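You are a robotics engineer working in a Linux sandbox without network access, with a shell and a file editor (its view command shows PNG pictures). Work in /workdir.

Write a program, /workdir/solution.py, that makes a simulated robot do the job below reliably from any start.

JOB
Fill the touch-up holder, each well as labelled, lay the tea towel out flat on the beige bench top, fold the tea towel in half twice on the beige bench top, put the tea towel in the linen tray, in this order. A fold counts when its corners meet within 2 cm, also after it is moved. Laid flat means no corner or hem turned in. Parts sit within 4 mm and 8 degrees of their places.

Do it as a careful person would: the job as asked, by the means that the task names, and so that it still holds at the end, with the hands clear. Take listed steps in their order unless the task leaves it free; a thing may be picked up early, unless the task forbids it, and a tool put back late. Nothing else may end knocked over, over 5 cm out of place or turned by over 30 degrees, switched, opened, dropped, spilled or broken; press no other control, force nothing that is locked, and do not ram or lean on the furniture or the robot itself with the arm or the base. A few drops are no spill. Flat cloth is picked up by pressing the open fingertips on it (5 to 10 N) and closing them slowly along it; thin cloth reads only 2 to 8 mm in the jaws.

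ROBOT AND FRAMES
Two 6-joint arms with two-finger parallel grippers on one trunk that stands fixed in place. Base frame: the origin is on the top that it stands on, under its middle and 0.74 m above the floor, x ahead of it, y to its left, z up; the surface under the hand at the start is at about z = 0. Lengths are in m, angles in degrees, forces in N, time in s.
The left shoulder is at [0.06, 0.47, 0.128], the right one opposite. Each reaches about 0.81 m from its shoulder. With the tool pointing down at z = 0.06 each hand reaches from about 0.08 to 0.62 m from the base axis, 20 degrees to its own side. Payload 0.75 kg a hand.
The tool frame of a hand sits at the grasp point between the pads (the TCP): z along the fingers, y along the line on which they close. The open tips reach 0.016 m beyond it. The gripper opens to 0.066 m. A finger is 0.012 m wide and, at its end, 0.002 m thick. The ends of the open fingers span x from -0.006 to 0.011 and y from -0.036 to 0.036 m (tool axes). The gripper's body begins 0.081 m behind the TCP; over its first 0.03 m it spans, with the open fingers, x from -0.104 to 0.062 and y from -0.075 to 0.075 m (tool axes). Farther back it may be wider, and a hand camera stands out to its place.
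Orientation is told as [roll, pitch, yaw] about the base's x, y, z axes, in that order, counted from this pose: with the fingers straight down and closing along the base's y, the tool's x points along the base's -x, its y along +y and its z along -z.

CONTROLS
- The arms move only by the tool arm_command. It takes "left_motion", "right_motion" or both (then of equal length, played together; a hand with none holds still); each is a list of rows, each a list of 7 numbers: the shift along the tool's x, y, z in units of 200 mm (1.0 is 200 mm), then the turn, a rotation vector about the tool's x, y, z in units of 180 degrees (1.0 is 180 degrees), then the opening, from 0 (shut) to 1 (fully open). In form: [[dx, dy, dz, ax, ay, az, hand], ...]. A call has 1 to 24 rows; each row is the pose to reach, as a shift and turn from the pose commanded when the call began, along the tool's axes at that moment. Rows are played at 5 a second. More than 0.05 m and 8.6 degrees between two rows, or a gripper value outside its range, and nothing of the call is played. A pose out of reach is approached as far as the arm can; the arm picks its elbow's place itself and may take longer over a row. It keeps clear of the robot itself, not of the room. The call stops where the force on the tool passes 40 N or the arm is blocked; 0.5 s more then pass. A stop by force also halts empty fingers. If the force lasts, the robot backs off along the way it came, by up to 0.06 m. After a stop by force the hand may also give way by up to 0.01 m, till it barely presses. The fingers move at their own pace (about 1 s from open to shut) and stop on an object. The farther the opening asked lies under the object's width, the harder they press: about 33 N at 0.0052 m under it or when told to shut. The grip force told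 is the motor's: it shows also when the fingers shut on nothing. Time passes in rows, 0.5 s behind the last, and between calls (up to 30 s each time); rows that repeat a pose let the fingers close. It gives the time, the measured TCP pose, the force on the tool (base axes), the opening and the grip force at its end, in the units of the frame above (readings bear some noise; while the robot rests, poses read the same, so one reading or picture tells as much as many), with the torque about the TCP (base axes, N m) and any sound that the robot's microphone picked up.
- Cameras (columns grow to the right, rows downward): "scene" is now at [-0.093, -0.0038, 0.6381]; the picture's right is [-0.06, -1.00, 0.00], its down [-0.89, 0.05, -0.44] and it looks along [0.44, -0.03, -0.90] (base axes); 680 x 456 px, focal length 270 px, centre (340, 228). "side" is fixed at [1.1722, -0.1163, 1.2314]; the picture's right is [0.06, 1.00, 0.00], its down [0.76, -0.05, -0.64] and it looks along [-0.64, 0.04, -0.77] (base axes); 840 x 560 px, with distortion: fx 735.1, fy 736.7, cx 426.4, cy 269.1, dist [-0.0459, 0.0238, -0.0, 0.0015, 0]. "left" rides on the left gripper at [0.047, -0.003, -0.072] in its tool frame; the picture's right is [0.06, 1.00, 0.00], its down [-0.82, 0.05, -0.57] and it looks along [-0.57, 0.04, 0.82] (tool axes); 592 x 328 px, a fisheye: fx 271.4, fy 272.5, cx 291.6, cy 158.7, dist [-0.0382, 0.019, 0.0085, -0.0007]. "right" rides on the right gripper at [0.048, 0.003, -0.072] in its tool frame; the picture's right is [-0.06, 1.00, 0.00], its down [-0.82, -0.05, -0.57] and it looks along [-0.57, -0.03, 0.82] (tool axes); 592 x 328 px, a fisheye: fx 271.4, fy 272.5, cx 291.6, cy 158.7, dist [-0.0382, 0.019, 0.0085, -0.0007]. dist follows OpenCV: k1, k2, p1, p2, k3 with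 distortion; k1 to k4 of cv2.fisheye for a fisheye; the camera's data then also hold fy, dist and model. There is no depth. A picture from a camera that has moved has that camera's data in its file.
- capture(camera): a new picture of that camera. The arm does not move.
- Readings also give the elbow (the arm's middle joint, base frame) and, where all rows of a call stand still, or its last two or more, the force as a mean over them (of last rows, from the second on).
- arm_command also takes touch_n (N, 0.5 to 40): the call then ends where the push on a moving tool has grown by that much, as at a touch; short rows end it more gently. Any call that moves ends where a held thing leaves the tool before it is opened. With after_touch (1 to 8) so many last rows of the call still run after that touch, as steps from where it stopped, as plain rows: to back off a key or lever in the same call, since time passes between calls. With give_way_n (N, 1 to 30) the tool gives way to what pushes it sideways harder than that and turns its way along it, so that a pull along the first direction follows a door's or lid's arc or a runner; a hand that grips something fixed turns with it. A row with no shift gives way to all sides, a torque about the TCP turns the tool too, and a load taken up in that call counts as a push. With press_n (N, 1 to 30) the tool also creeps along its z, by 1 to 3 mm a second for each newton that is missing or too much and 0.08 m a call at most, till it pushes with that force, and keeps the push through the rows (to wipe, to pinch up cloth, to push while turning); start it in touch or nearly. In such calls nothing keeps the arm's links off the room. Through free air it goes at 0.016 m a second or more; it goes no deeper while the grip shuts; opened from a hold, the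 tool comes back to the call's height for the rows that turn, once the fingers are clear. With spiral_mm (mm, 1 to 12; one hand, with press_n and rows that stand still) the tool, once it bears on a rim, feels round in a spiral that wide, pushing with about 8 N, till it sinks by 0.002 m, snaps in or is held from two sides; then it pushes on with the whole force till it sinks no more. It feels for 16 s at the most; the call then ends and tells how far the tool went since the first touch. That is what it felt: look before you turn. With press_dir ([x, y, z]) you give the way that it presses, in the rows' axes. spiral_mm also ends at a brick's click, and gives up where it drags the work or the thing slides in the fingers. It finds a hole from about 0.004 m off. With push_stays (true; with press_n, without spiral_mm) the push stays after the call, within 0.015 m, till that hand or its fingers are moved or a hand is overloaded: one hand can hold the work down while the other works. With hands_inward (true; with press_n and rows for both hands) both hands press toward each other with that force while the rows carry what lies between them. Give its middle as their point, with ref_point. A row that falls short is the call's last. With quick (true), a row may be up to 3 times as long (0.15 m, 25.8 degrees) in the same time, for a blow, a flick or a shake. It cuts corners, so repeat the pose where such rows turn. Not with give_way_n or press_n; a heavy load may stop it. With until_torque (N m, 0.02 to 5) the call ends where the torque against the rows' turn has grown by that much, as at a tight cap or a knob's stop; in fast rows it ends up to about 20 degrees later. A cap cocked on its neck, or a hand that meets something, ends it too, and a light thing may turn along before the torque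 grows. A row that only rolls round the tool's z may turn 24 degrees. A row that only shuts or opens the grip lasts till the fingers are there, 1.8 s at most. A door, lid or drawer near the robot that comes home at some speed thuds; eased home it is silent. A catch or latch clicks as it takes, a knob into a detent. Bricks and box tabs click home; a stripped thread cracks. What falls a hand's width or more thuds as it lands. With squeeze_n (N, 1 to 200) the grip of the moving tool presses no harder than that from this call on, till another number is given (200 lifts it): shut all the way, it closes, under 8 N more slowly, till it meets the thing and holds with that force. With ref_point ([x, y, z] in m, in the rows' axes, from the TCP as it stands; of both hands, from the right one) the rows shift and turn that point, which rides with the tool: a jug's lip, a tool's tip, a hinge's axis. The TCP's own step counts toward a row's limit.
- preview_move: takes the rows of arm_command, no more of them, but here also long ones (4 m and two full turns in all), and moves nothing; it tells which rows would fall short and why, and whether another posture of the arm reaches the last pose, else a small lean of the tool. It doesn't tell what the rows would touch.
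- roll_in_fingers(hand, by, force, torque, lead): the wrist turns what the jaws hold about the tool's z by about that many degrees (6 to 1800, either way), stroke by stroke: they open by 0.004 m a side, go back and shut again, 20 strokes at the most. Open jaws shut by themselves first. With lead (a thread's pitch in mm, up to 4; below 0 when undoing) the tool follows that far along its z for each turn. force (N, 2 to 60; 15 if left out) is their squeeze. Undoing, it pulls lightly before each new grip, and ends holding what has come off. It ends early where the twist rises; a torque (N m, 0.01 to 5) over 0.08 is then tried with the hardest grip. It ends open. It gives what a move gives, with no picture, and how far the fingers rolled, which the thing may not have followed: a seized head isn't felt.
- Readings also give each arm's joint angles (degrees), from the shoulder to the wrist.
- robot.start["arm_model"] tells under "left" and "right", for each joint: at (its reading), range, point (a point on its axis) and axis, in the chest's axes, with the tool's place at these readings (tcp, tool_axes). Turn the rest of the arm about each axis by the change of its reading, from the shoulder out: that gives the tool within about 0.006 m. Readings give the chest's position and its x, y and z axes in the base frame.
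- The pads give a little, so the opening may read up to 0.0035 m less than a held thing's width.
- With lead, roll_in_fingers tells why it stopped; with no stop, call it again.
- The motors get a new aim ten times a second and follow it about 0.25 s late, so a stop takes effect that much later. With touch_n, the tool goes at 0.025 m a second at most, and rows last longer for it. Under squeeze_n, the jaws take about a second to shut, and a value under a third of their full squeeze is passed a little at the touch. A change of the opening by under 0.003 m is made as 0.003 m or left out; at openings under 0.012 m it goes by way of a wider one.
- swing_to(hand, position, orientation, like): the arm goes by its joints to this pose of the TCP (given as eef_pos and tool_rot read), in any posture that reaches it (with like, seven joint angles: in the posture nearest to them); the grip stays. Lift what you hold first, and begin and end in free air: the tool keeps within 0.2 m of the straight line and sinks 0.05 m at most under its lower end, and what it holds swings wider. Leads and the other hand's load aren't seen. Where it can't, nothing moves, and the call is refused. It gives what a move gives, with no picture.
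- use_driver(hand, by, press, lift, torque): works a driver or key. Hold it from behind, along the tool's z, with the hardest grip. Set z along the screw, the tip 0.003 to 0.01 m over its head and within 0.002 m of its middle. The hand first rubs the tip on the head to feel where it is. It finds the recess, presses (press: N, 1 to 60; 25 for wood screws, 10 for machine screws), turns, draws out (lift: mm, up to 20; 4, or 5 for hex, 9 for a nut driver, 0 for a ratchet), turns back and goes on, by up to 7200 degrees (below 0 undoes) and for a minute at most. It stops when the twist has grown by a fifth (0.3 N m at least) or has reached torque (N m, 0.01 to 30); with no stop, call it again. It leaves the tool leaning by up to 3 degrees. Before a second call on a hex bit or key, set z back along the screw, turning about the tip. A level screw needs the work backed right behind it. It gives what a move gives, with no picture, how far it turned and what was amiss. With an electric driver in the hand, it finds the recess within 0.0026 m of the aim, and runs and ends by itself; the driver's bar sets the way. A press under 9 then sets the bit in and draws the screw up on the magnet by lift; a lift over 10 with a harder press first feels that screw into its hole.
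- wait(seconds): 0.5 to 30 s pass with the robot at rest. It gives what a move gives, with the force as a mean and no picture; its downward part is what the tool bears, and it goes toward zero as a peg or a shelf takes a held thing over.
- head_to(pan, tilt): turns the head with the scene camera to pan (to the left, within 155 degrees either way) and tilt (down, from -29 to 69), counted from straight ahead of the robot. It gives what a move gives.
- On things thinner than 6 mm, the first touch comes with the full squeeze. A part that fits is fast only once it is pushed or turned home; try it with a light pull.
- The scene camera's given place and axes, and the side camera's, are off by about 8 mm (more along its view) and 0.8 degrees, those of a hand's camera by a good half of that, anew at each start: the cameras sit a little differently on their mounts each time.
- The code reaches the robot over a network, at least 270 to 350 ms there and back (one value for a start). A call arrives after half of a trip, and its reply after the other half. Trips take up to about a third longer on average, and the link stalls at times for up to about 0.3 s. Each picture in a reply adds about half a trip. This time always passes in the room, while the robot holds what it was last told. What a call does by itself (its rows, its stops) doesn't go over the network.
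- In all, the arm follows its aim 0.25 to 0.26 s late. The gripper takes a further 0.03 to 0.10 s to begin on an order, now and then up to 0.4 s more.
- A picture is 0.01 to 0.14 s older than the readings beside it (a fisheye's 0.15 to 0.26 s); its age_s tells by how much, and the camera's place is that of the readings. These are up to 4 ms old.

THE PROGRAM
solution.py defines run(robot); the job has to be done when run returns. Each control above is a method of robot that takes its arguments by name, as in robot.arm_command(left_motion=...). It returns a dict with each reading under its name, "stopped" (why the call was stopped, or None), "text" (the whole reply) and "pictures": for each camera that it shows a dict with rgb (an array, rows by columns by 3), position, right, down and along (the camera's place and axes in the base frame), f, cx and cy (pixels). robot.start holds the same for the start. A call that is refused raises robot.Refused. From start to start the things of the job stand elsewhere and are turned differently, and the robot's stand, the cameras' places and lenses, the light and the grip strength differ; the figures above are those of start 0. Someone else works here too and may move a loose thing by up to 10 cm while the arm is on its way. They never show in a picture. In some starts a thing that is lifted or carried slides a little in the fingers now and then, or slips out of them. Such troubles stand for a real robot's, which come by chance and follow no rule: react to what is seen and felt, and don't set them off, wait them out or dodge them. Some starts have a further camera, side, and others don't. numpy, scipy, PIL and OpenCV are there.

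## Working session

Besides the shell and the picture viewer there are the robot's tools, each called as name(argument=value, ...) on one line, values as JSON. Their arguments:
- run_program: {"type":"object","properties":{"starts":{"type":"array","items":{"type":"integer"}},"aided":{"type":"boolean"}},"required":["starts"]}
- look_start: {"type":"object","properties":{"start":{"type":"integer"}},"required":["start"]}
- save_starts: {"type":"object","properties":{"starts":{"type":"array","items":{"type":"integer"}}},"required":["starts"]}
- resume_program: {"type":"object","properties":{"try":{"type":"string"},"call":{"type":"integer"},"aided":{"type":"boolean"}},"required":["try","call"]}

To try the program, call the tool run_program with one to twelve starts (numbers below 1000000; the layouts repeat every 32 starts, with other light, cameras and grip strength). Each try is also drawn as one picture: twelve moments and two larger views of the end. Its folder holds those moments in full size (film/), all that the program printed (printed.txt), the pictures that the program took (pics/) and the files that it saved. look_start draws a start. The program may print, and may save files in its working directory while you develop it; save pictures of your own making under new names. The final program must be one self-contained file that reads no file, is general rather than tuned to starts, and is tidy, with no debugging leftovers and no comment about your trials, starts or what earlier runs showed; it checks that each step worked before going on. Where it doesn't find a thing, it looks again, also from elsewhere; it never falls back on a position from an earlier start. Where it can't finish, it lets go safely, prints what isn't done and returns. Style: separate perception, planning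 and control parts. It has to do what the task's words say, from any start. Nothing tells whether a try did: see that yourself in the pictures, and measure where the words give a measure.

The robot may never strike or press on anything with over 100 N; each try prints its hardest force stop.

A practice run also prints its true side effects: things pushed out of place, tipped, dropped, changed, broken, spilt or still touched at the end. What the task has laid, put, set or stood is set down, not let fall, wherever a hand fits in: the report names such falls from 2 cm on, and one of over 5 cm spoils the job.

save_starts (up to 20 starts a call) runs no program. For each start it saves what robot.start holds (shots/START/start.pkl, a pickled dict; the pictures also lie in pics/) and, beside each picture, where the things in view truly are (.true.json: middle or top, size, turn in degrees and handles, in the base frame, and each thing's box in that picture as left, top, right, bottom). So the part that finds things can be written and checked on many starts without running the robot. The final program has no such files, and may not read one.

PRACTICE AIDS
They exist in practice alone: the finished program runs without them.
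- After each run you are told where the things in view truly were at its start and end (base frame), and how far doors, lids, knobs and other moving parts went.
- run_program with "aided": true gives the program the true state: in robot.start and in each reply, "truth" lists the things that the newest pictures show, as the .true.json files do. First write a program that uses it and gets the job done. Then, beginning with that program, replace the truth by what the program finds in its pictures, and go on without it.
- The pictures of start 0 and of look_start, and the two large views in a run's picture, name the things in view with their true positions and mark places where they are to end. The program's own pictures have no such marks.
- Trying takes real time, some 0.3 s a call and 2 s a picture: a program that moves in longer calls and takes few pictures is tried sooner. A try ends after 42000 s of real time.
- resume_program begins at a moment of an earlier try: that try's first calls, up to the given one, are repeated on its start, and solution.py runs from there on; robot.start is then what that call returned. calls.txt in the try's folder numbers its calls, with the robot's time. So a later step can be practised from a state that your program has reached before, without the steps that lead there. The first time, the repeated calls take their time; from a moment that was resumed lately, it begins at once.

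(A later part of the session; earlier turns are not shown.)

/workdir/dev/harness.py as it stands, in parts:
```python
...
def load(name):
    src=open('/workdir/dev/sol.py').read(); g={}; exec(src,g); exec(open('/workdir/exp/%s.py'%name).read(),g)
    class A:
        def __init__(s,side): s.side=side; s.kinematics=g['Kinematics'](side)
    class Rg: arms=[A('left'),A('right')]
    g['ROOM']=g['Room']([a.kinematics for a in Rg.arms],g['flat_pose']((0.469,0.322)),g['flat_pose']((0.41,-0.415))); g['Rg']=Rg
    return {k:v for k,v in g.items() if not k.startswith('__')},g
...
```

```bash
cd /workdir && cat src/30_plan.py src/50_setup.py; cat exp/var.py exp/r1.py exp/cap.py exp/g1.py; cat dev/mh.py
```

```text
# ======================================================================================
# Planning: where to look from, and how to take and set the containers
# ======================================================================================

SAFE_HEIGHT = 0.17
CAMERA_PLACE = np.array([0.0475, 0.0, -0.072])
CLEAR_SIGHT = unit([-0.35, 0.0, 0.94])


def parking_pose(kinematics):
    return Pose(np.array([0.31, kinematics.shoulder[1] * 1.03, 0.25]), pointing_down(0.0))


def looking_at(point, R, distance):
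    """The tool pose from which the hand camera sees a point ahead of the fingertips."""
    return Pose(point - R @ (CAMERA_PLACE + distance * CLEAR_SIGHT), R)


def calibration_poses(kinematics, point, count):
    """Tool poses in varied postures from which a point is seen from above, as near as the arm can get."""
    def good(pose):
        sight = unit(placed(pose, CAMERA_PLACE) - point)
        return pose.p[2] > SAFE_HEIGHT and sight[2] > 0.56 and kinematics.margin(pose) > 0.05

    toward = kinematics.azimuth(point)
    poses = []
    for yaw, lean, aside in np.radians([(0, 0, 0), (60, 0, 0), (25, 25, 70), (0, -22, 0), (-25, 25, -70), (-60, 0, 0),
                                        (0, 33, 0), (-50, 38, 0), (-85, 48, 0), (-20, 35, -20), (20, 35, 15),
                                        (50, 38, 0), (85, 48, 0), (0, 28, 0)]):
        R = pointing_down(toward + yaw, lean, toward + aside)
        poses += itertools.islice(filter(good, (looking_at(point, R, far) for far in np.arange(0.24, 0.55, 0.01))), 1)
    return poses[:count]


def arc(kinematics, start, goal, pieces=6, roll_delay=1.0):
    """Poses from start to goal along which the joints and the height change evenly; the roll may lag or lead."""
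    first, last = kinematics.inverse(start), kinematics.inverse(goal)
    powers = np.array([1, 1, 1, 1, 1, roll_delay])
    return [raised(kinematics.forward(first + t ** powers * (last - first)), start.p[2] + t * (goal.p[2] - start.p[2]))
            for t in np.linspace(0, 1, pieces + 1)[1:-1]] + [goal]


def raised(pose, z):
    return Pose(at(pose.p, z), pose.R)


def skin(corners, spacing=0.008):
    """Points on the faces of a box-like solid with these eight corners."""
    grid = corners.reshape(2, 2, 2, 3)
    shares = [np.linspace(0, 1, int(length(np.diff(grid, axis=axis)).max() / spacing) + 2) for axis in range(3)]
    mesh = box(*shares)
    mesh = mesh[((mesh == 0) | (mesh == 1)).any(axis=1)]
    u, v, w = (np.stack([1 - share, share], axis=1) for share in mesh.T)
    return np.einsum("ni,nj,nk,ijkd->nd", u, v, w, grid)


@functools.lru_cache(maxsize=64)
def hand_skin(gap):
    return np.vstack([skin(part, 0.007) for part in finger_parts(gap)] + [skin(part, 0.014) for part in hand_parts()])


class Obstacles:
    """Upright columns and the holder, which a hand has to keep clear of."""

    def __init__(self, arms, holder, containers):
        self.holder = holder
        columns = [(0.0, 0.0, POST_RADIUS, 1.0), (0.0, 0.0, 0.06, 0.06)]
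        for kinematics in arms:
            columns += [(*kinematics.shoulder[:2], *size) for size in ((FOOT_RADIUS, 0.09), (0.06, 0.18))]
        for kind, pose in containers.items():
            if stands(pose):
                columns += [(*pose.p[:2], radius, pose.p[2] + z + 0.002) for radius, z in profile(kind)[3::2]]
            else:
                along = placed(pose, np.linspace(0.1, 0.9, 5)[:, None] * kind.height * UP)
                columns += [(x, y, kind.radius + 0.003, z + kind.radius) for x, y, z in along]
        self.columns = np.array(columns)

    def clearance(self, points):
        """The least distance of the points from any obstacle; below zero where they are inside one."""
        def distance(aside, above):
            return np.hypot(np.maximum(aside, 0), np.maximum(above, 0)) + np.minimum(np.maximum(aside, above), 0)

        columns = self.columns[length(self.columns[:, :2] - points[:, :2].mean(axis=0)) < 0.32]
        gaps = distance(length(points[:, None, :2] - columns[:, :2]) - columns[:, 2], points[:, 2:] - columns[:, 3])
        local = (points - self.holder.p) @ self.holder.R
        from_holder = distance((np.abs(local[:, :2]) - HOLDER_HALF).max(axis=1), local[:, 2] - HOLDER_TOP + 0.008)
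        return min(gaps.min(initial=1.0), from_holder.min())


Grasp = namedtuple("Grasp", "pose gap clearance cost")
PAD_MIDDLE = np.array([0.003, 0.0, 0.0])
ENOUGH_CLEARANCE = 0.012
YAWS = np.radians(np.arange(-160, 161, 10))


def grip_height(kind):
    """As low as the well allows for a short container, and on the body for a bottle."""
    return max(0.047, kind.height - (0.042 if kind.bottle else 0.020))


def best_hand_pose(kinematics, obstacles, options, gap):
    """Of poses with their costs, the reachable one that leaves the hand the most room for its cost."""
    points = hand_skin(gap)
    best = None
    for pose, cost in sorted(options, key=lambda option: option[1]):
        if best and cost >= best.cost:
            break
        if min(kinematics.margin(pose), kinematics.margin(raised(pose, SAFE_HEIGHT + 0.015))) > 0.03:
            clearance = min(obstacles.clearance(placed(pose, points)), 4 * placed(pose, points)[:, 2].min())
            cost += max(ENOUGH_CLEARANCE - clearance, 0.0)
            if best is None or cost < best.cost:
                best = Grasp(pose, gap, clearance, cost)
    return best


def tool_for(held, bottom, R):
    """The tool pose near orientation R that holds the container upright with its bottom at a point."""
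    axis = R @ held.R[:, 2]
    upright = turn(unit(np.cross(axis, UP)) * np.arccos(np.clip(axis[2], -1, 1))) @ R
    return Pose(bottom - upright @ held.p, upright)


def plan_setting(kinematics, obstacles, kind, held, bottom):
    """How to stand a held container at a point and let go of it."""
    azimuth = kinematics.azimuth(bottom)
    options = [(tool_for(held, bottom, pointing_down(azimuth + yaw)), 0.002 * abs(yaw)) for yaw in YAWS]
    return best_hand_pose(kinematics, obstacles, options, 2 * kind.radius + 0.009)


def plan_grasp(kinematics, obstacles, kind, container, seat):
    """How to take a standing container from above, with a lean that also suits its seat."""
    point = placed(container, grip_height(kind) * UP)
    azimuth = kinematics.azimuth(point)
    options = []
    for lean in np.radians([0, 10, -10, 20, -20]):
        poses = [Pose(point - R @ PAD_MIDDLE, R) for R in (pointing_down(azimuth + yaw, lean) for yaw in YAWS)]
        setting = plan_setting(kinematics, obstacles, kind, relative(poses[0], container), seat.p)
        if setting is not None:
            cost = 0.012 * abs(lean) + setting.cost
            options += [(pose, cost + 0.001 * abs(yaw)) for pose, yaw in zip(poses, YAWS)]
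    return best_hand_pose(kinematics, obstacles, options, min(FULL_GAP, 2 * kind.radius + 0.016))


def free_spot(kinematics, obstacles):
    """A place on the bench, handy for the arm, with room round it."""
    spots = Chart((0.22, 0.14), (0.34, 0.46), 0.02).places.reshape(-1, 2)
    room = [min(obstacles.clearance(at([spot], 0.01)), 0.09) for spot in spots]
    return at(spots[np.argmax(room - 0.1 * np.abs(length(spots - kinematics.shoulder[:2]) - 0.3))], 0.0)


def plan_righting(kinematics, obstacles, kind, container):
    """How to take a lying container: leaning, so that it can be stood up, or else from straight above."""
    point = placed(container, min(grip_height(kind), kind.height - 0.016) * UP)
    toward_bottom, spot = heading(-container.R[:, 2]), free_spot(kinematics, obstacles)
    gap = min(FULL_GAP, 2 * kind.radius + 0.016)
    options = []
    for lean, flip in itertools.product(np.radians([0, 30, 40, 50]), (0.0, np.pi)):
        R = pointing_down(toward_bottom + flip, lean, toward_bottom)
        pose = Pose(point - R @ PAD_MIDDLE, R)
        lowest = placed(pose, hand_skin(gap))[:, 2].min() - (point[2] - kind.radius)
        pose = raised(pose, pose.p[2] + max(0.004 - lowest, 0.0))
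        setting = plan_setting(kinematics, obstacles, kind, relative(pose, container), spot)
        if lean == 0:
            options.append((pose, 0.015))
        elif setting is not None and setting.clearance > 0.008 and pose.p[2] < point[2] + 0.01:
            options.append((pose, setting.cost))
    return best_hand_pose(kinematics, obstacles, options, gap)


def plan_setting_aside(kinematics, obstacles, kind, held):
    """How to leave a held container on the bench: standing, or else lying with its cap toward the arm."""
    spot = free_spot(kinematics, obstacles)
    if abs(held.R[2, 2]) > 0.3:
        return plan_setting(kinematics, obstacles, kind, held, spot)
    lying = lying_pose(kind, at(spot, kind.radius), kinematics.azimuth(spot) + np.pi)
    tool = compose(lying, relative(held, flat_pose((0.0, 0.0))))
    rolls = (turn(lying.R[:, 2] * angle) for angle in np.radians(np.arange(0, 360, 5)))
    tool = min((Pose(lying.p + R @ (tool.p - lying.p), R @ tool.R) for R in rolls), key=lambda pose: pose.R[2, 2])
    return best_hand_pose(kinematics, obstacles, [(tool, 0.0)], 2 * kind.radius + 0.012)


def plan_crossing(kinematics, obstacles, points, start, goal):
    """A route up from start and across to above goal, as low as the points of the hand and its load allow."""
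    def route_at(z, roll_delay):
        top = raised(start, max(z, start.p[2]))
        return [top] + arc(kinematics, top, raised(goal, z), 24, roll_delay)

    def room(route):
        return min(0.022, *(obstacles.clearance(placed(pose, points)) for pose in route))

    highest = max(0.22, goal.p[2])
    roll_delay = max((1.0, 4.0, 0.25), key=lambda delay: room(route_at(highest, delay)))
    best = room(route_at(highest, roll_delay))
    routes = (route_at(z, roll_delay) for z in np.append(np.arange(goal.p[2], highest, 0.01), highest))
    return next(route for route in routes if room(route) > best - 0.002)[::2]


# ======================================================================================
# The job: getting the cameras and the arms to agree
# ======================================================================================

HEAD_TILT_DEGREES = 62.0


def park(rig, *arms):
    """Raises the hands and takes them to the sides, out of the head camera's way."""
    def route(arm):
        start = raised(arm.aim, max(arm.aim.p[2], SAFE_HEIGHT + 0.01))
        return [start] + arc(arm.kinematics, start, parking_pose(arm.kinematics))

    rig.travel({arm: route(arm) for arm in arms})
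    for arm in arms:
        rig.regain_command(arm)


def measure_mount(rig, arm):
    view = rig.capture(arm.side)
    arm.mount = find_camera_mount(view, relative(arm.read, view.given), arm.gap)
    return arm.mount is not None


def calibrate(rig, holder):
    """Learns the errors of both arms from pictures of the holder; returns the holder's pose."""
    sightings = []
    for arm in rig.arms:
        poses = calibration_poses(arm.kinematics, at(holder.p, HOLDER_TOP), 7)
        for y in (0.2, 0.3, 0.1):
            rig.move(arm, Pose(np.array([0.28, -y * arm.kinematics.mirror, SAFE_HEIGHT]), pointing_down(0.0)),
                     gap=FULL_GAP)
            if measure_mount(rig, arm):
                break
        else:
            raise Trouble(f"the {arm.side} camera does not show the fingertips")
        mount = arm.mount
        for pose in poses:
            rig.move(arm, pose, rest=1)
            view = rig.look(arm)
            yaws = heading(holder.R[:, 0]) + np.radians(np.arange(-9, 10, 3))
            rough, score = search_holder(view, holder.p, 0.08, yaws, 0.003)
            log('sighting', arm.side, arm.pose.p, (rough.p - holder.p) * 1000, score)  # dev
            camera = camera_against_holder(view, rough, [0.01] * 3 + [0.05] * 3, (7, 5, 3, 2, 1.5))
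            show_edges('cal', view)  # dev
            if camera is not None:
                sightings.append(Sighting(arm.kinematics, arm.read, arm.joints, mount, camera))
                holder, solved = solve_calibration(sightings, holder)
                for each in rig.arms:
                    if each.kinematics in solved:
                        each.kinematics.joint_errors, each.mount = solved[each.kinematics]
        log(arm.side, 'joint errors', np.degrees(arm.kinematics.joint_errors), 'mount', arm.mount.p, 'holder', holder.p, np.degrees(heading(holder.R[:, 0])))  # dev
        park(rig, arm)
    return holder


def line_up_head(rig, view, seen, holder):
    """Corrects the head camera's pose so that it sees the holder where the hands found it."""
    camera = camera_against_holder(view, seen, [0.004, 0.004, 0.012] + [0.012] * 3, (2, 1.5, 1))
    if camera is not None:
        view.pose = compose(holder, camera)
        rig.head_mount = relative(view.given, view.pose)


def find_holder(rig):
    """A picture of the head camera that shows the holder, and the holder's pose in it."""
    for pan in (0.0, 12.0, -8.0):
        rig.call("head_to", pan=pan, tilt=HEAD_TILT_DEGREES)
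        view = rig.overview()
        holder = holder_in_overview(view)
        if holder is not None:
            return view, holder
    raise Trouble("the holder was not found")


def set_up(rig):
    """Calibrates on the holder, anew if that is moved meanwhile; returns its pose and the bench's edges."""
    for arm in rig.arms:
        rig.regain_command(arm)
    park(rig, *rig.arms)
    _, before = find_holder(rig)
    for _ in range(3):
        holder = calibrate(rig, before)
        view, after = find_holder(rig)
        if length(after.p - before.p) < 0.004 and length(turn_between(after.R, before.R)) < 0.03:
            line_up_head(rig, view, after, holder)
            return holder, find_bench(view)
        before = after
    raise Trouble("the holder does not stay in its place")
exec(open('/workdir/exp/r1.py').read())
import fcntl
def variant():
    with open('/workdir/tmp/queue.txt','r+') as f:
        fcntl.flock(f,fcntl.LOCK_EX); lines=f.read().splitlines(); f.seek(0); f.truncate(); f.write('\n'.join(lines[1:])+'\n')
    v=eval('dict(%s)'%(lines[0] if lines else '')); log('VARIANT',lines[:1]); return v
exec(open('/workdir/exp/resume.py').read())
def resume(robot,cal,folds=0):
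    rig=Rig(robot); holder,bench=load_cal(rig,cal); save_cal(rig,holder,bench)
    for a in rig.arms: a.told_gap=FULL_GAP if a.gap>0.02 else 0.0; rig.regain_command(a)
    rig.overview()
    stock=Stock([a.kinematics for a in rig.arms],holder,bench); stock.seated=set(KINDS)
    job=TowelJob(rig,stock); job.folds=folds
    return rig,job
DEV.update(cap=1200, lenient=True)
exec(open('/workdir/exp/var.py').read())
def plan_one(k,room,fold,centre,along,end):
    lay=fold_frames(fold,end,*fold.tilts[0]); hanging=moved(lay[0],0.012*UP); best=None
    for cost,pose in pinch_poses(k,room,at(centre,0.001),along,fold.gap):
        for way in (along,-along):
            base=edge_frame(centre,0.001,way)
            lift=[raised(base,0.03),raised(base,hanging.p[2]),hanging]
            hold=relative(base,pose)
            route=[compose(f,hold) for f in [base]+in_steps([base]+lift+lay,0.08)]
            if room.for_route(k,route)>LEAST_ROOM: return pose,base,in_steps(lift[:2]),in_steps(lift[1:]),in_steps(lay)
def run(robot):
    rig,job=resume(robot,'/workdir/runs/073_start3/d0043_cal.pkl',1); V=variant(); DEV['lenient']=True
    hands,watch,arm=job.hands,job.watch,rig.right
    rough=watch.survey().slab()
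    cloth=watch.from_above(arm,rough,0.28,0.005); slab=cloth.slab(); show('strip',draw_cloth(cloth,slab=slab,marks=corners())); tell('strip'); log(slab,'true y',corners()[:,1].mean())
    gap=V.get('gap',0.054); fold=Fold(0.224-gap/2,0,gap,None,[V.get('tilts',(30,30))])
    centre=slab.centre+V.get('off',(0,0)); along=direction(heading(slab.along)+np.radians(V.get('skew',0)))
    pose,base,up,over,lay=plan_one(arm.kinematics,hands.room,fold,centre,along,np.array([0.27,hands.room.lane-0.07]))
    hands.go_to(arm,moved(pose,HOVER*UP),gap); hands.touch_exactly(arm,pose); hands.level(arm,V.get('press',7)); hands.shut([arm],V.get('press',7))
    base=Pose(at(arm.tip,0.001),base.R); hold=relative(base,arm.pose); log('SHUT',arm.gap,arm.tip); side_shot(rig,'pinched')
    hands.rise([arm],HOVER); side_shot(rig,'risen'); log(arm.gap)
    hands.carry({arm:[compose(f,hold) for f in up]},V.get('speed',0.1),rest=3); side_shot(rig,'hang')
    hands.carry({arm:[compose(f,hold) for f in over]},0.1,rest=3); side_shot(rig,'over')
    hands.lay({arm:[compose(f,hold) for f in lay]}); side_shot(rig,'down')
    hands.slip_off(arm); hands.park(arm); job.folds=2
    if V.get('stow'):
        job.STEPS=4
        try: job.run()
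        except Trouble as t: print('END',t)
    else: job.folding.inspect_packet(watch.survey().slab(),0.0)
    side_shot(rig,'end')
import sys,glob,cv2,numpy as np
sys.path.insert(0,'/workdir/dev')
from util import montage
# usage: mh.py run,run cols cellwidth y0,y1,x0,x1 filters
W=int(sys.argv[3]); ims=[]; y0,y1,x0,x1=map(int,sys.argv[4].split(',')); fl=sys.argv[5:]
for run in sys.argv[1].split(','):
  for d in sorted(glob.glob('/workdir/runs/'+run+'*')):
    for f in sorted(glob.glob(d+'/v*.jpg')):
        n=f.split('/')[-1]
        if fl and not any(n[6:].startswith(k) for k in fl): continue
        im=cv2.imread(f)
        if 'side' in n: im=np.clip(im[y0:y1,x0:x1]*1.2,0,255).astype(np.uint8)
        s=W/im.shape[1]; im=cv2.resize(im,None,fx=s,fy=s,interpolation=cv2.INTER_AREA if s<1 else cv2.INTER_CUBIC)
        cv2.putText(im,d.split('start')[-1]+' '+n[1:-4],(3,14),0,0.4,(0,255,255),1); ims.append(im)
print(len(ims)); montage(ims,int(sys.argv[2]),bgr=True)
```

```bash
cd /workdir && python3 dev/mh.py 073 7 200 0,300,130,450 hang && ls runs | tail -30 && cat exp/resume.py && cat dev/harness.py | head -60
```

```text
47
058_start0
059_start0
060_start0
061_start0
062_start0
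063_start0
064_start0
065_start0
066_start0
067_start0
068_start0
069_start0
070_start0
071_start10
071_start20
071_start3
071_start6
071_start7
071_start9
072_start6
073_start10
073_start20
073_start3
073_start7
073_start8
073_start9
074_start3
075_start3
076_start3
077_start3
def load_cal(rig,path):
    d=pickle.load(open(path,'rb'))
    for a,(j,m) in zip(rig.arms,d['arms']): a.kinematics.joint_errors=j; a.mount=Pose(*m)
    rig.head_mount=Pose(*d['head_mount']) if 'head_mount' in d else relative(rig.capture('scene').given,Pose(*d['head']))
    return Pose(*d['holder']),d['bench']
def save_cal(rig,holder,bench):
    dump('cal', dict(arms=[(a.kinematics.joint_errors, tuple(a.mount)) for a in rig.arms], head_mount=tuple(rig.head_mount), holder=tuple(holder), bench=bench))
from util import *
import sol,time
def load(name):
    src=open('/workdir/dev/sol.py').read(); g={}; exec(src,g); exec(open('/workdir/exp/%s.py'%name).read(),g)
    class A:
        def __init__(s,side): s.side=side; s.kinematics=g['Kinematics'](side)
    class Rg: arms=[A('left'),A('right')]
    g['ROOM']=g['Room']([a.kinematics for a in Rg.arms],g['flat_pose']((0.469,0.322)),g['flat_pose']((0.41,-0.415))); g['Rg']=Rg
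    return {k:v for k,v in g.items() if not k.startswith('__')},g
def why(K,p):
    q=K.inverse(p); low,high=K.LIMITS.T
    v=dict(**{'lo%d'%i:x for i,x in enumerate(q-low)},**{'hi%d'%i:x for i,x in enumerate(high-q)},stretch=q[2]-np.radians(26),wrist=q[4]-np.radians(15),roll=np.radians(100)-abs(q[3]))
    k=min(v,key=v.get); return '%s %.2f'%(k,v[k])
```

View /workdir/tmp/a.png

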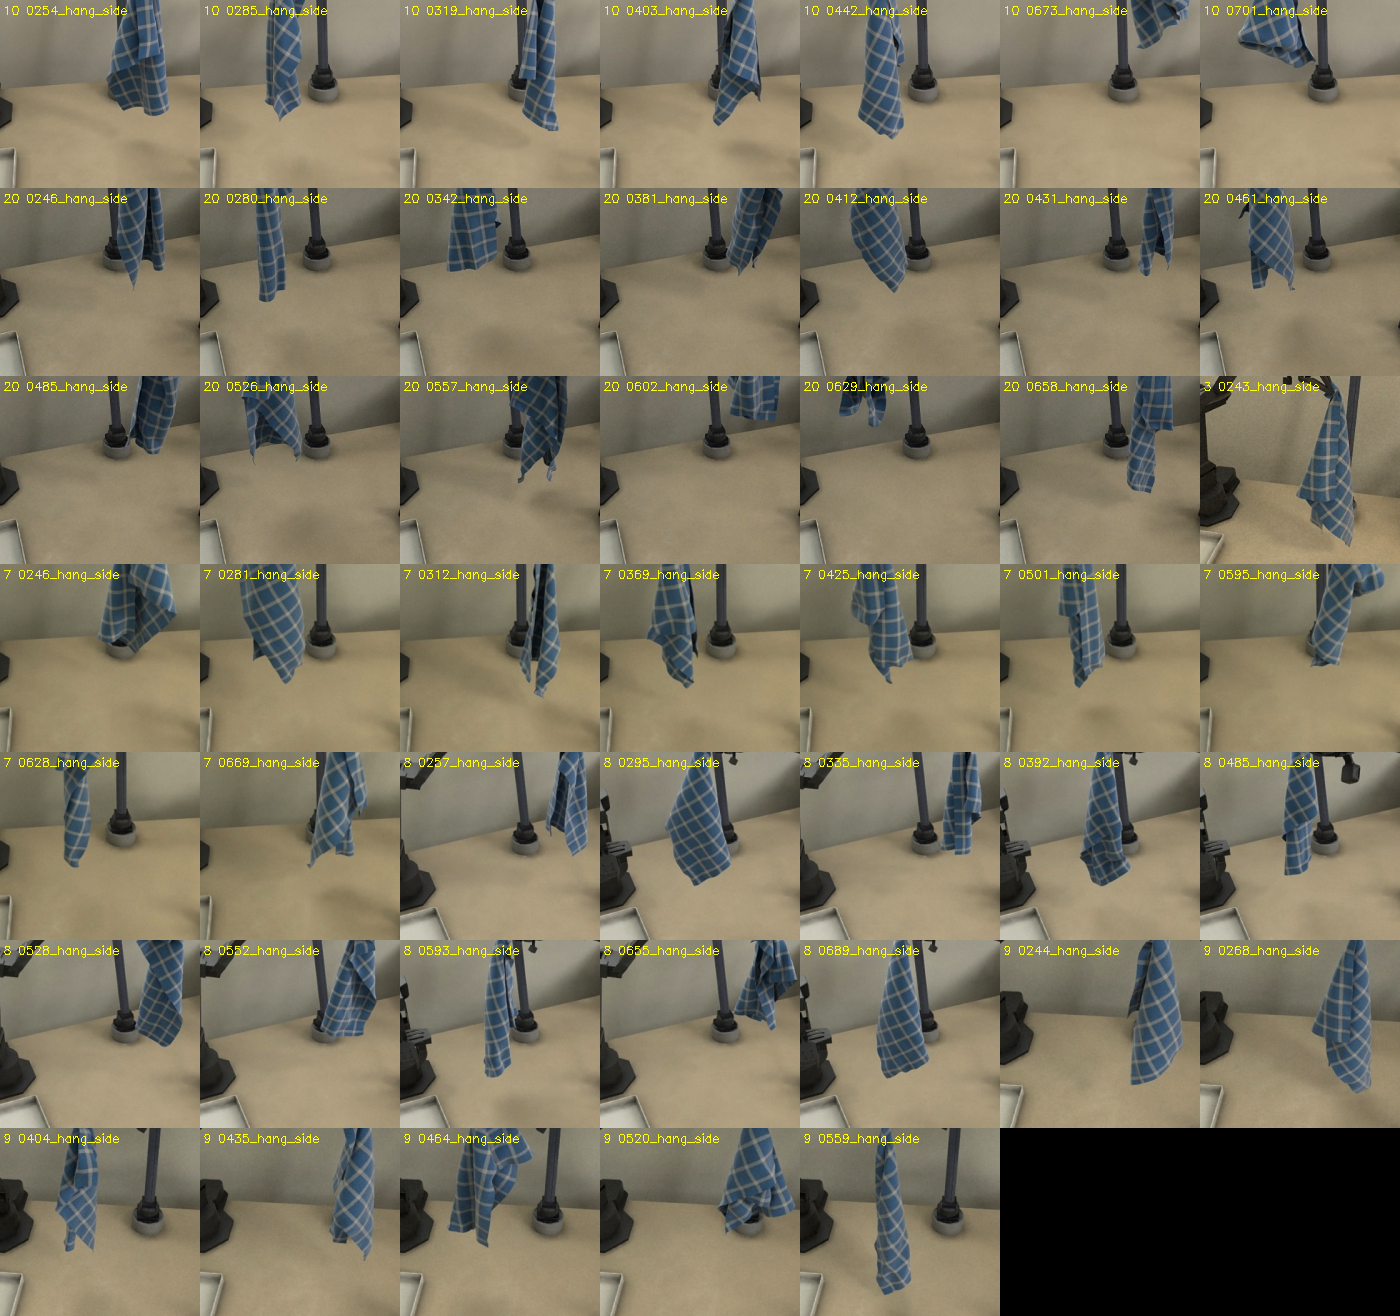

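```bash
cd /workdir && ls -t exp | head -20 && sed -n 1,40p src/21_see_holder.py && grep -n "KINDS\b" src/22_see_containers.py | head -3 && sed -n 1,60p src/51_fill.py && ls shots | head -50 && grep -n "FILLED\|joint errors" runs/073_start3/log.txt
```

```text
g1.py
var.py
cap.py
pv.py
resume.py
r2.py
f3.py
f2.py
e38.py
e37.py
e36.py
e35.py
e34.py
e33.py
r1.py
tw9.py
e32.py
e31.py
tw8.py
e30.py


# ======================================================================================
# Perception: the holder
# ======================================================================================

Kind = namedtuple("Kind", "name radius height bottle colour hue_tolerance light")

# In the order of the holder's wells, row by row; each well's label has its container's colour.
KINDS = [
    Kind("cleaner bottle", 0.0200, 0.105, True, (70, 138, 76), 0.075, (0.35, 1.4)),
    Kind("swab tube", 0.0135, 0.085, False, (70, 98, 142), 0.085, (0.40, 1.4)),
    Kind("cavity paint pot", 0.0180, 0.060, False, (220, 210, 180), 0.024, (0.50, 1.3)),
    Kind("primer pot", 0.0160, 0.060, False, (138, 134, 121), 0.028, (0.45, 1.2)),
    Kind("thinner bottle", 0.0145, 0.080, True, (112, 72, 46), 0.050, (0.35, 1.3)),
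    Kind("polish jar", 0.0190, 0.055, False, (212, 170, 54), 0.070, (0.35, 1.3)),
    Kind("grease pot", 0.0125, 0.055, False, (172, 62, 50), 0.075, (0.35, 1.3)),
    Kind("brush tube", 0.0115, 0.085, False, (208, 114, 48), 0.065, (0.45, 1.3)),
    Kind("sanding paste pot", 0.0170, 0.056, False, (122, 70, 140), 0.090, (0.35, 1.3)),
]
HOLDER_HALF = np.array([0.094, 0.090])
HOLDER_TOP = 0.032
WELL_FLOOR = 0.006
WELL_PLAY = 0.0007
LABEL_HALF = np.array([0.00575, 0.0253])
WELLS = {kind: np.array([-0.005 + 0.061 * (i // 3 - 1), 0.060 * (i % 3 - 1)]) for i, kind in enumerate(KINDS)}
LABELS = {kind: well + [0.029, 0.0] for kind, well in WELLS.items()}


def holder_parts(holder):
    return [placed(holder, box(HOLDER_HALF[0] * np.array([-1, 1]), HOLDER_HALF[1] * np.array([-1, 1]),
                               (0.0, HOLDER_TOP)))]


def holder_look(xy):
    """The colours of the holder's top and of the bench round it, at places in the holder's frame."""
    look = np.where((np.abs(xy) < HOLDER_HALF).all(-1)[..., None], 62.0, BENCH_COLOUR)
    for kind in KINDS:
        look[length(xy - WELLS[kind]) < kind.radius] = 18.0
        look[(np.abs(xy - LABELS[kind]) < LABEL_HALF).all(-1)] = 0.75 * np.array(kind.colour) + 30


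# ======================================================================================
# The job: filling the holder
# ======================================================================================

class Stock:
    """What is known of where the holder and the containers are."""

    def __init__(self, arms, holder, bench):
        self.arms, self.holder, self.bench = arms, holder, bench
        self.loose, self.seated, self.astray = {}, set(), set()

    def missing(self):
        return [kind for kind in KINDS if kind not in self.seated and kind not in self.loose]

    def seat(self, kind):
        return seat_in(self.holder, kind)

    def obstacles(self, without=None):
        containers = {**self.loose, **{kind: self.seat(kind) for kind in self.seated}}
        containers.pop(without, None)
        return Obstacles(self.arms, self.holder, containers)

    def on_holder(self, points):
        return (np.abs((points[..., :2] - self.holder.p[:2]) @ self.holder.R[:2, :2]) < HOLDER_HALF).all(axis=-1)

    def on_bench(self, points):
        xy = points[..., :2]
        off_robot = (length(xy) > 0.06) & (length(xy - self.arms[0].shoulder[:2]) > 0.10)
        return ~self.on_holder(xy) & off_robot & ((xy < self.bench) & (xy > [-0.09, -0.26])).all(axis=-1)

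    def hide_seated(self, view):
        block(view, [part for kind in self.seated for part in container_parts(kind, self.seat(kind))])

    def find(self, view, centre=np.zeros(2), reach=1.0):
        """The containers that a view shows within reach of a place; those gone astray may lie anywhere."""
        def within(area):
            return lambda points: area(points) & (length(points[..., :2] - centre[:2]) < reach)

        self.hide_seated(view)
        candidates = []
        for kind in set(KINDS) - self.seated:
            candidates += container_candidates(view, kind, within(self.on_bench), 0.0, kind in self.astray)
            if kind in self.astray:
                candidates += container_candidates(view, kind, within(self.on_holder), HOLDER_TOP, True)
        return best_candidates(candidates)

    def survey(self, view):
        """Starts afresh from a picture of the head camera."""
        seen = holder_in_overview(view, self.seated) or self.holder
        if length(seen.p - self.holder.p) > 0.003 or length(turn_between(seen.R, self.holder.R)) > 0.04:
            self.holder = seen
        found = self.find(view)
        for kind, (pose, score) in found.items(): log('survey', kind.name, pose.p, '%.2f' % score, 'stands' if stands(pose) else np.degrees(heading(pose.R[:, 2])))  # dev
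        self.loose = {kind: pose for kind, (pose, score) in found.items() if score > 0.35}

    def update_near(self, view, point):
        """Notes the containers that a hand camera shows near a point; returns their kinds."""
        noted = set()
0
1
10
11
12
13
14
15
16
17
18
19
2
20
21
22
23
24
25
26
27
28
29
3
30
31
4
5
6
7
8
9
24:[23 34] left joint errors [-0.0543 -0.331  -0.7766 -1.3148 -0.7683 -0.617 ] mount [ 0.0496  0.0001 -0.0659] holder [0.4299 0.2663 0.    ] -0.9129420275180699
46:[40 63] right joint errors [-0.0533  0.0644 -0.102  -1.8552  0.6883 -1.2296] mount [ 0.0478  0.0052 -0.0721] holder [0.4299 0.2656 0.    ] -0.8279535404970404
196:[231 368] FILLED
```

```bash
cd /workdir && python3 - <<'E'
import json,glob,numpy as np
for d in sorted(glob.glob('shots/*'),key=lambda s:int(s.split('/')[-1]))[:32]:
    fs=glob.glob(d+'/**/*scene*.true.json',recursive=True)
    if not fs: print(d,'none'); continue
    T=json.load(open(fs[0]))
    T=T if isinstance(T,list) else T.get('things',T)
    print(d[6:],' '.join('%s(%.2f,%.2f)'%(t['name'][:6],*(t.get('middle') or t.get('top'))[:2]) for t in T if (t.get('middle') or t.get('top'))))
E
grep -n "STEP folds 1" -A45 runs/073_start3/log.txt | tail -75 | cut -c1-260
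```

```text
0 beige (0.26,-0.02) tray(0.41,-0.41)
1 beige (0.26,-0.07) tray(0.41,-0.47)
2 beige (0.26,-0.07) tray(0.41,-0.47)
3 beige (0.21,-0.07) tray(0.36,-0.47)
4 beige (0.21,-0.02) tray(0.36,-0.41)
5 beige (0.26,-0.07) tray(0.41,-0.47)
6 beige (0.21,-0.12) tray(0.36,-0.52)
7 beige (0.26,-0.07) tray(0.41,-0.47)
8 beige (0.21,-0.12) tray(0.36,-0.52)
9 beige (0.26,-0.07) tray(0.41,-0.47)
10 beige (0.26,-0.07) tray(0.41,-0.47)
11 beige (0.26,-0.07) tray(0.41,-0.47)
12 beige (0.26,-0.07) tray(0.41,-0.47)
13 beige (0.26,-0.07) tray(0.41,-0.47)
14 beige (0.26,-0.02) tray(0.41,-0.41)
15 beige (0.26,-0.07) tray(0.41,-0.47)
16 beige (0.26,-0.07) tray(0.41,-0.47)
17 beige (0.26,-0.07) tray(0.41,-0.47)
18 beige (0.21,-0.12) tray(0.36,-0.52)
19 beige (0.21,-0.12) tray(0.36,-0.52)
20 beige (0.26,-0.12) tray(0.41,-0.52)
21 beige (0.26,-0.07) tray(0.41,-0.47)
22 beige (0.26,-0.07) tray(0.41,-0.47)
23 beige (0.26,-0.07) tray(0.41,-0.47)
24 beige (0.26,-0.07) tray(0.41,-0.47)
25 beige (0.26,-0.12) tray(0.41,-0.52)
26 beige (0.26,-0.07) tray(0.41,-0.47)
27 beige (0.26,-0.07) tray(0.41,-0.47)
28 beige (0.21,-0.07) tray(0.36,-0.47)
29 beige (0.26,-0.07) tray(0.41,-0.47)
30 beige (0.26,-0.07) tray(0.41,-0.47)
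31 beige (0.26,-0.07) tray(0.41,-0.47)
294:[391 668] STEP folds 1 TRUE [[347, -303, 3], [347, -308, 1], [338, 127, 1], [341, 129, 3]] 01 5 32 4 03 432 12 435 02 430 13 437 open 0.51 top 0.006
295-[391 668]   head size [442. 154.] shortfall 10 area 0.067 [ 0.269 -0.095] lane -0.091
296-[395 680]    stopped: stopped in row 1 (left hand): the force on the tool changed by as much as was asked; the commanded pose now lies on the row's line, as far along as the tool got
297-[397 684]    stopped: stopped in row 1 (right hand): the force on the tool changed by as much as was asked; the commanded pose now lies on the row's line, as far along as the tool got
298-[410 709] holder search [0.078 0.438 0.   ] 0.0 0.39795544743537903
299-[410 709]   holder fit [ 0.4 -2.4 -1.2] [ 0.01 -0.01  0.28] fits 7 of 104 hold 3.0
300-[410 709]   tray [ 0.35  -0.466  0.   ] -1.0 0.79
301:[410 709] STEP folds 1 TRUE [[528, 39, 3], [534, 38, 1], [97, 49, 1], [96, 51, 3]] 01 6 32 3 03 432 12 437 02 431 13 438 open 0.51 top 0.006
302-[410 709]   head size [445. 151.] shortfall 7 area 0.066 [ 0.3102 -0.0328] lane -0.091
303-[412 714] strip TRUE [[528, 39, 3], [534, 38, 1], [97, 49, 1], [96, 51, 3]] 01 6 32 3 03 432 12 437 02 431 13 438 open 0.51 top 0.006
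304-[412 714]   size [436. 147.] shortfall 4 turn -2.5 [ 0.3132 -0.0304]
305-[412 714]    fold plan (30, 30) [ 0.178 -0.01 ] [array([ 25., -92.]), array([30., 88.])] room [0.022, 0.03] margin [0.2, 0.06]
306-[415 721]   line left [-2.  6.]
307-[416 721]   line right [ 3.  -1.5]
308-[416 721]   true ends [array([-1.1,  6.5]), array([  6.1, 148.8])]
309-[418 726]    touch left miss 5.4 [ 5.2 -6.2 10.6]
310-[421 730]    touch left miss -0.6 [-0.8 -4.3 11.7]
311-[424 734]    level left 2.14/1.01/8 0.18/-0.64/8 0.19/0.13/9 at [0.3155 0.0181 0.0106]
312-[426 738]    stopped: stopped in row 1 (right hand): the force on the tool changed by as much as was asked; the commanded pose now lies on the row's line, as far along as the tool got
313-[426 738]    touch right miss -1.2 [1.3 2.  3.6]
314-[428 741]    level right -0.42/-1.41/4 -0.11/-0.28/10 at [ 0.3137 -0.086   0.0046]
315-[429 745]    stopped: stopped in row 10 (right hand): the held thing left the tool; the commanded pose is now the measured one
316-[430 747]   SHUT [0.0044, 0.0034]
317-[431 747] pinched TRUE [[505, 37, 3], [511, 35, 1], [118, 47, 1], [118, 48, 3]] 01 7 32 2 03 387 12 393 02 387 13 393 open 0.43 top 0.024
318-[434 752]   gaps [0.0044, 0.0034] [0.022418975633765038, 0.02113388255278692]
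319-[440 763]    pull [0.095 0.099 0.103 0.105] [ 1.9  4.1  6.4 10.2] 0.0044 0.0034
320-[441 763] fold_hang TRUE [[491, 46, 15], [491, 41, 1], [478, 57, 1], [470, 57, 1]] 01 15 32 8 03 28 12 21 02 22 13 26 open 0.07 top 0.223
321-[441 763]    tips [array([0.4779, 0.0419, 0.2113]), array([ 0.4829, -0.0633,  0.2111])] from left tip [197. 211. 211. 211.]
322-[442 764]      lay [462.  42. 207.] [466. -63. 200.] want z 210 0.0044 0.0034
323-[443 766]      lay [441.  42. 199.] [446. -63. 194.] want z 197 0.0044 0.0034
324-[444 767]      lay [411.  43. 186.] [415. -62. 182.] want z 185 0.0044 0.0034
325-[445 768]      lay [380.  42. 173.] [385. -63. 169.] want z 172 0.0044 0.0034
326-[446 770]      lay [350.  43. 162.] [355. -63. 158.] want z 160 0.0044 0.0034
327-[447 772]      lay [321.  43. 139.] [326. -63. 135.] want z 137 0.0044 0.0034
328-[448 773]      lay [294.  43. 116.] [298. -64. 112.] want z 114 0.0044 0.0034
329-[449 774]      lay [266.  43.  98.] [270. -63.  93.] want z 92 0.0044 0.0034
330-[450 776]      lay [239.  43.  79.] [244. -62.  76.] want z 69 0.0044 0.0034
331-[451 777]      lay [213.  42.  48.] [215. -62.  42.] want z 46 0.0044 0.0034
332-[452 779]      lay [184.  41.  25.] [188. -62.  20.] want z 25 0.0044 0.0034
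333-[453 780]      lay [173.  41.  19.] [177. -62.  14.] want z 19 0.0044 0.0034
334-[454 780] fold_down TRUE [[362, 60, 6], [373, 55, 4], [367, 72, 2], [363, 74, 1]] 01 12 32 5 03 15 12 18 02 14 13 22 open 0.25 top 0.028
335-[461 799] holder search [0.078 0.432 0.   ] 0.0 0.3979794383049011
336-[461 799]   holder fit [ 1.3 -6.4 -3.4] [ 0.02 -0.02  0.68] fits 5 of 105 hold 2.0
337-[461 799]   tray [ 0.35  -0.466  0.   ] -1.0 0.79
338-[461 799] STEP folds 2 TRUE [[362, 60, 6], [373, 56, 4], [366, 73, 2], [362, 75, 1]] 01 12 32 5 03 16 12 18 02 14 13 22 open 0.27 top 0.015
339-[461 799]   head size [228. 164.] shortfall 14 area 0.035 [ 0.26  -0.012] lane -0.091
340-[463 804] packet TRUE [[362, 60, 6], [373, 56, 4], [366, 73, 2], [362, 75, 1]] 01 12 32 5 03 16 12 18 02 14 13 22 open 0.27 top 0.015
341-[463 804]   size [218. 159.] shortfall 11 turn -0.5 [ 0.2602 -0.0119]
342-[466 810]    stopped: stopped in row 1 (right hand): the force on the tool changed by as much as was asked; the commanded pose now lies on the row's line, as far along as the tool got
343-[474 823] holder search [0.078 0.438 0.   ] 0.0 0.3987780511379242
344-[474 823]   holder fit [ 0.4 -2.5 -1.4] [ 0.01 -0.01  0.29] fits 6 of 104 hold 3.0
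345-[474 823]   tray [ 0.35  -0.466  0.   ] -1.0 0.79
346-[474 823] STEP folds 2 TRUE [[481, -79, 6], [492, -82, 4], [485, -65, 2], [481, -63, 1]] 01 12 32 5 03 17 12 18 02 15 13 22 open 0.27 top 0.013
```

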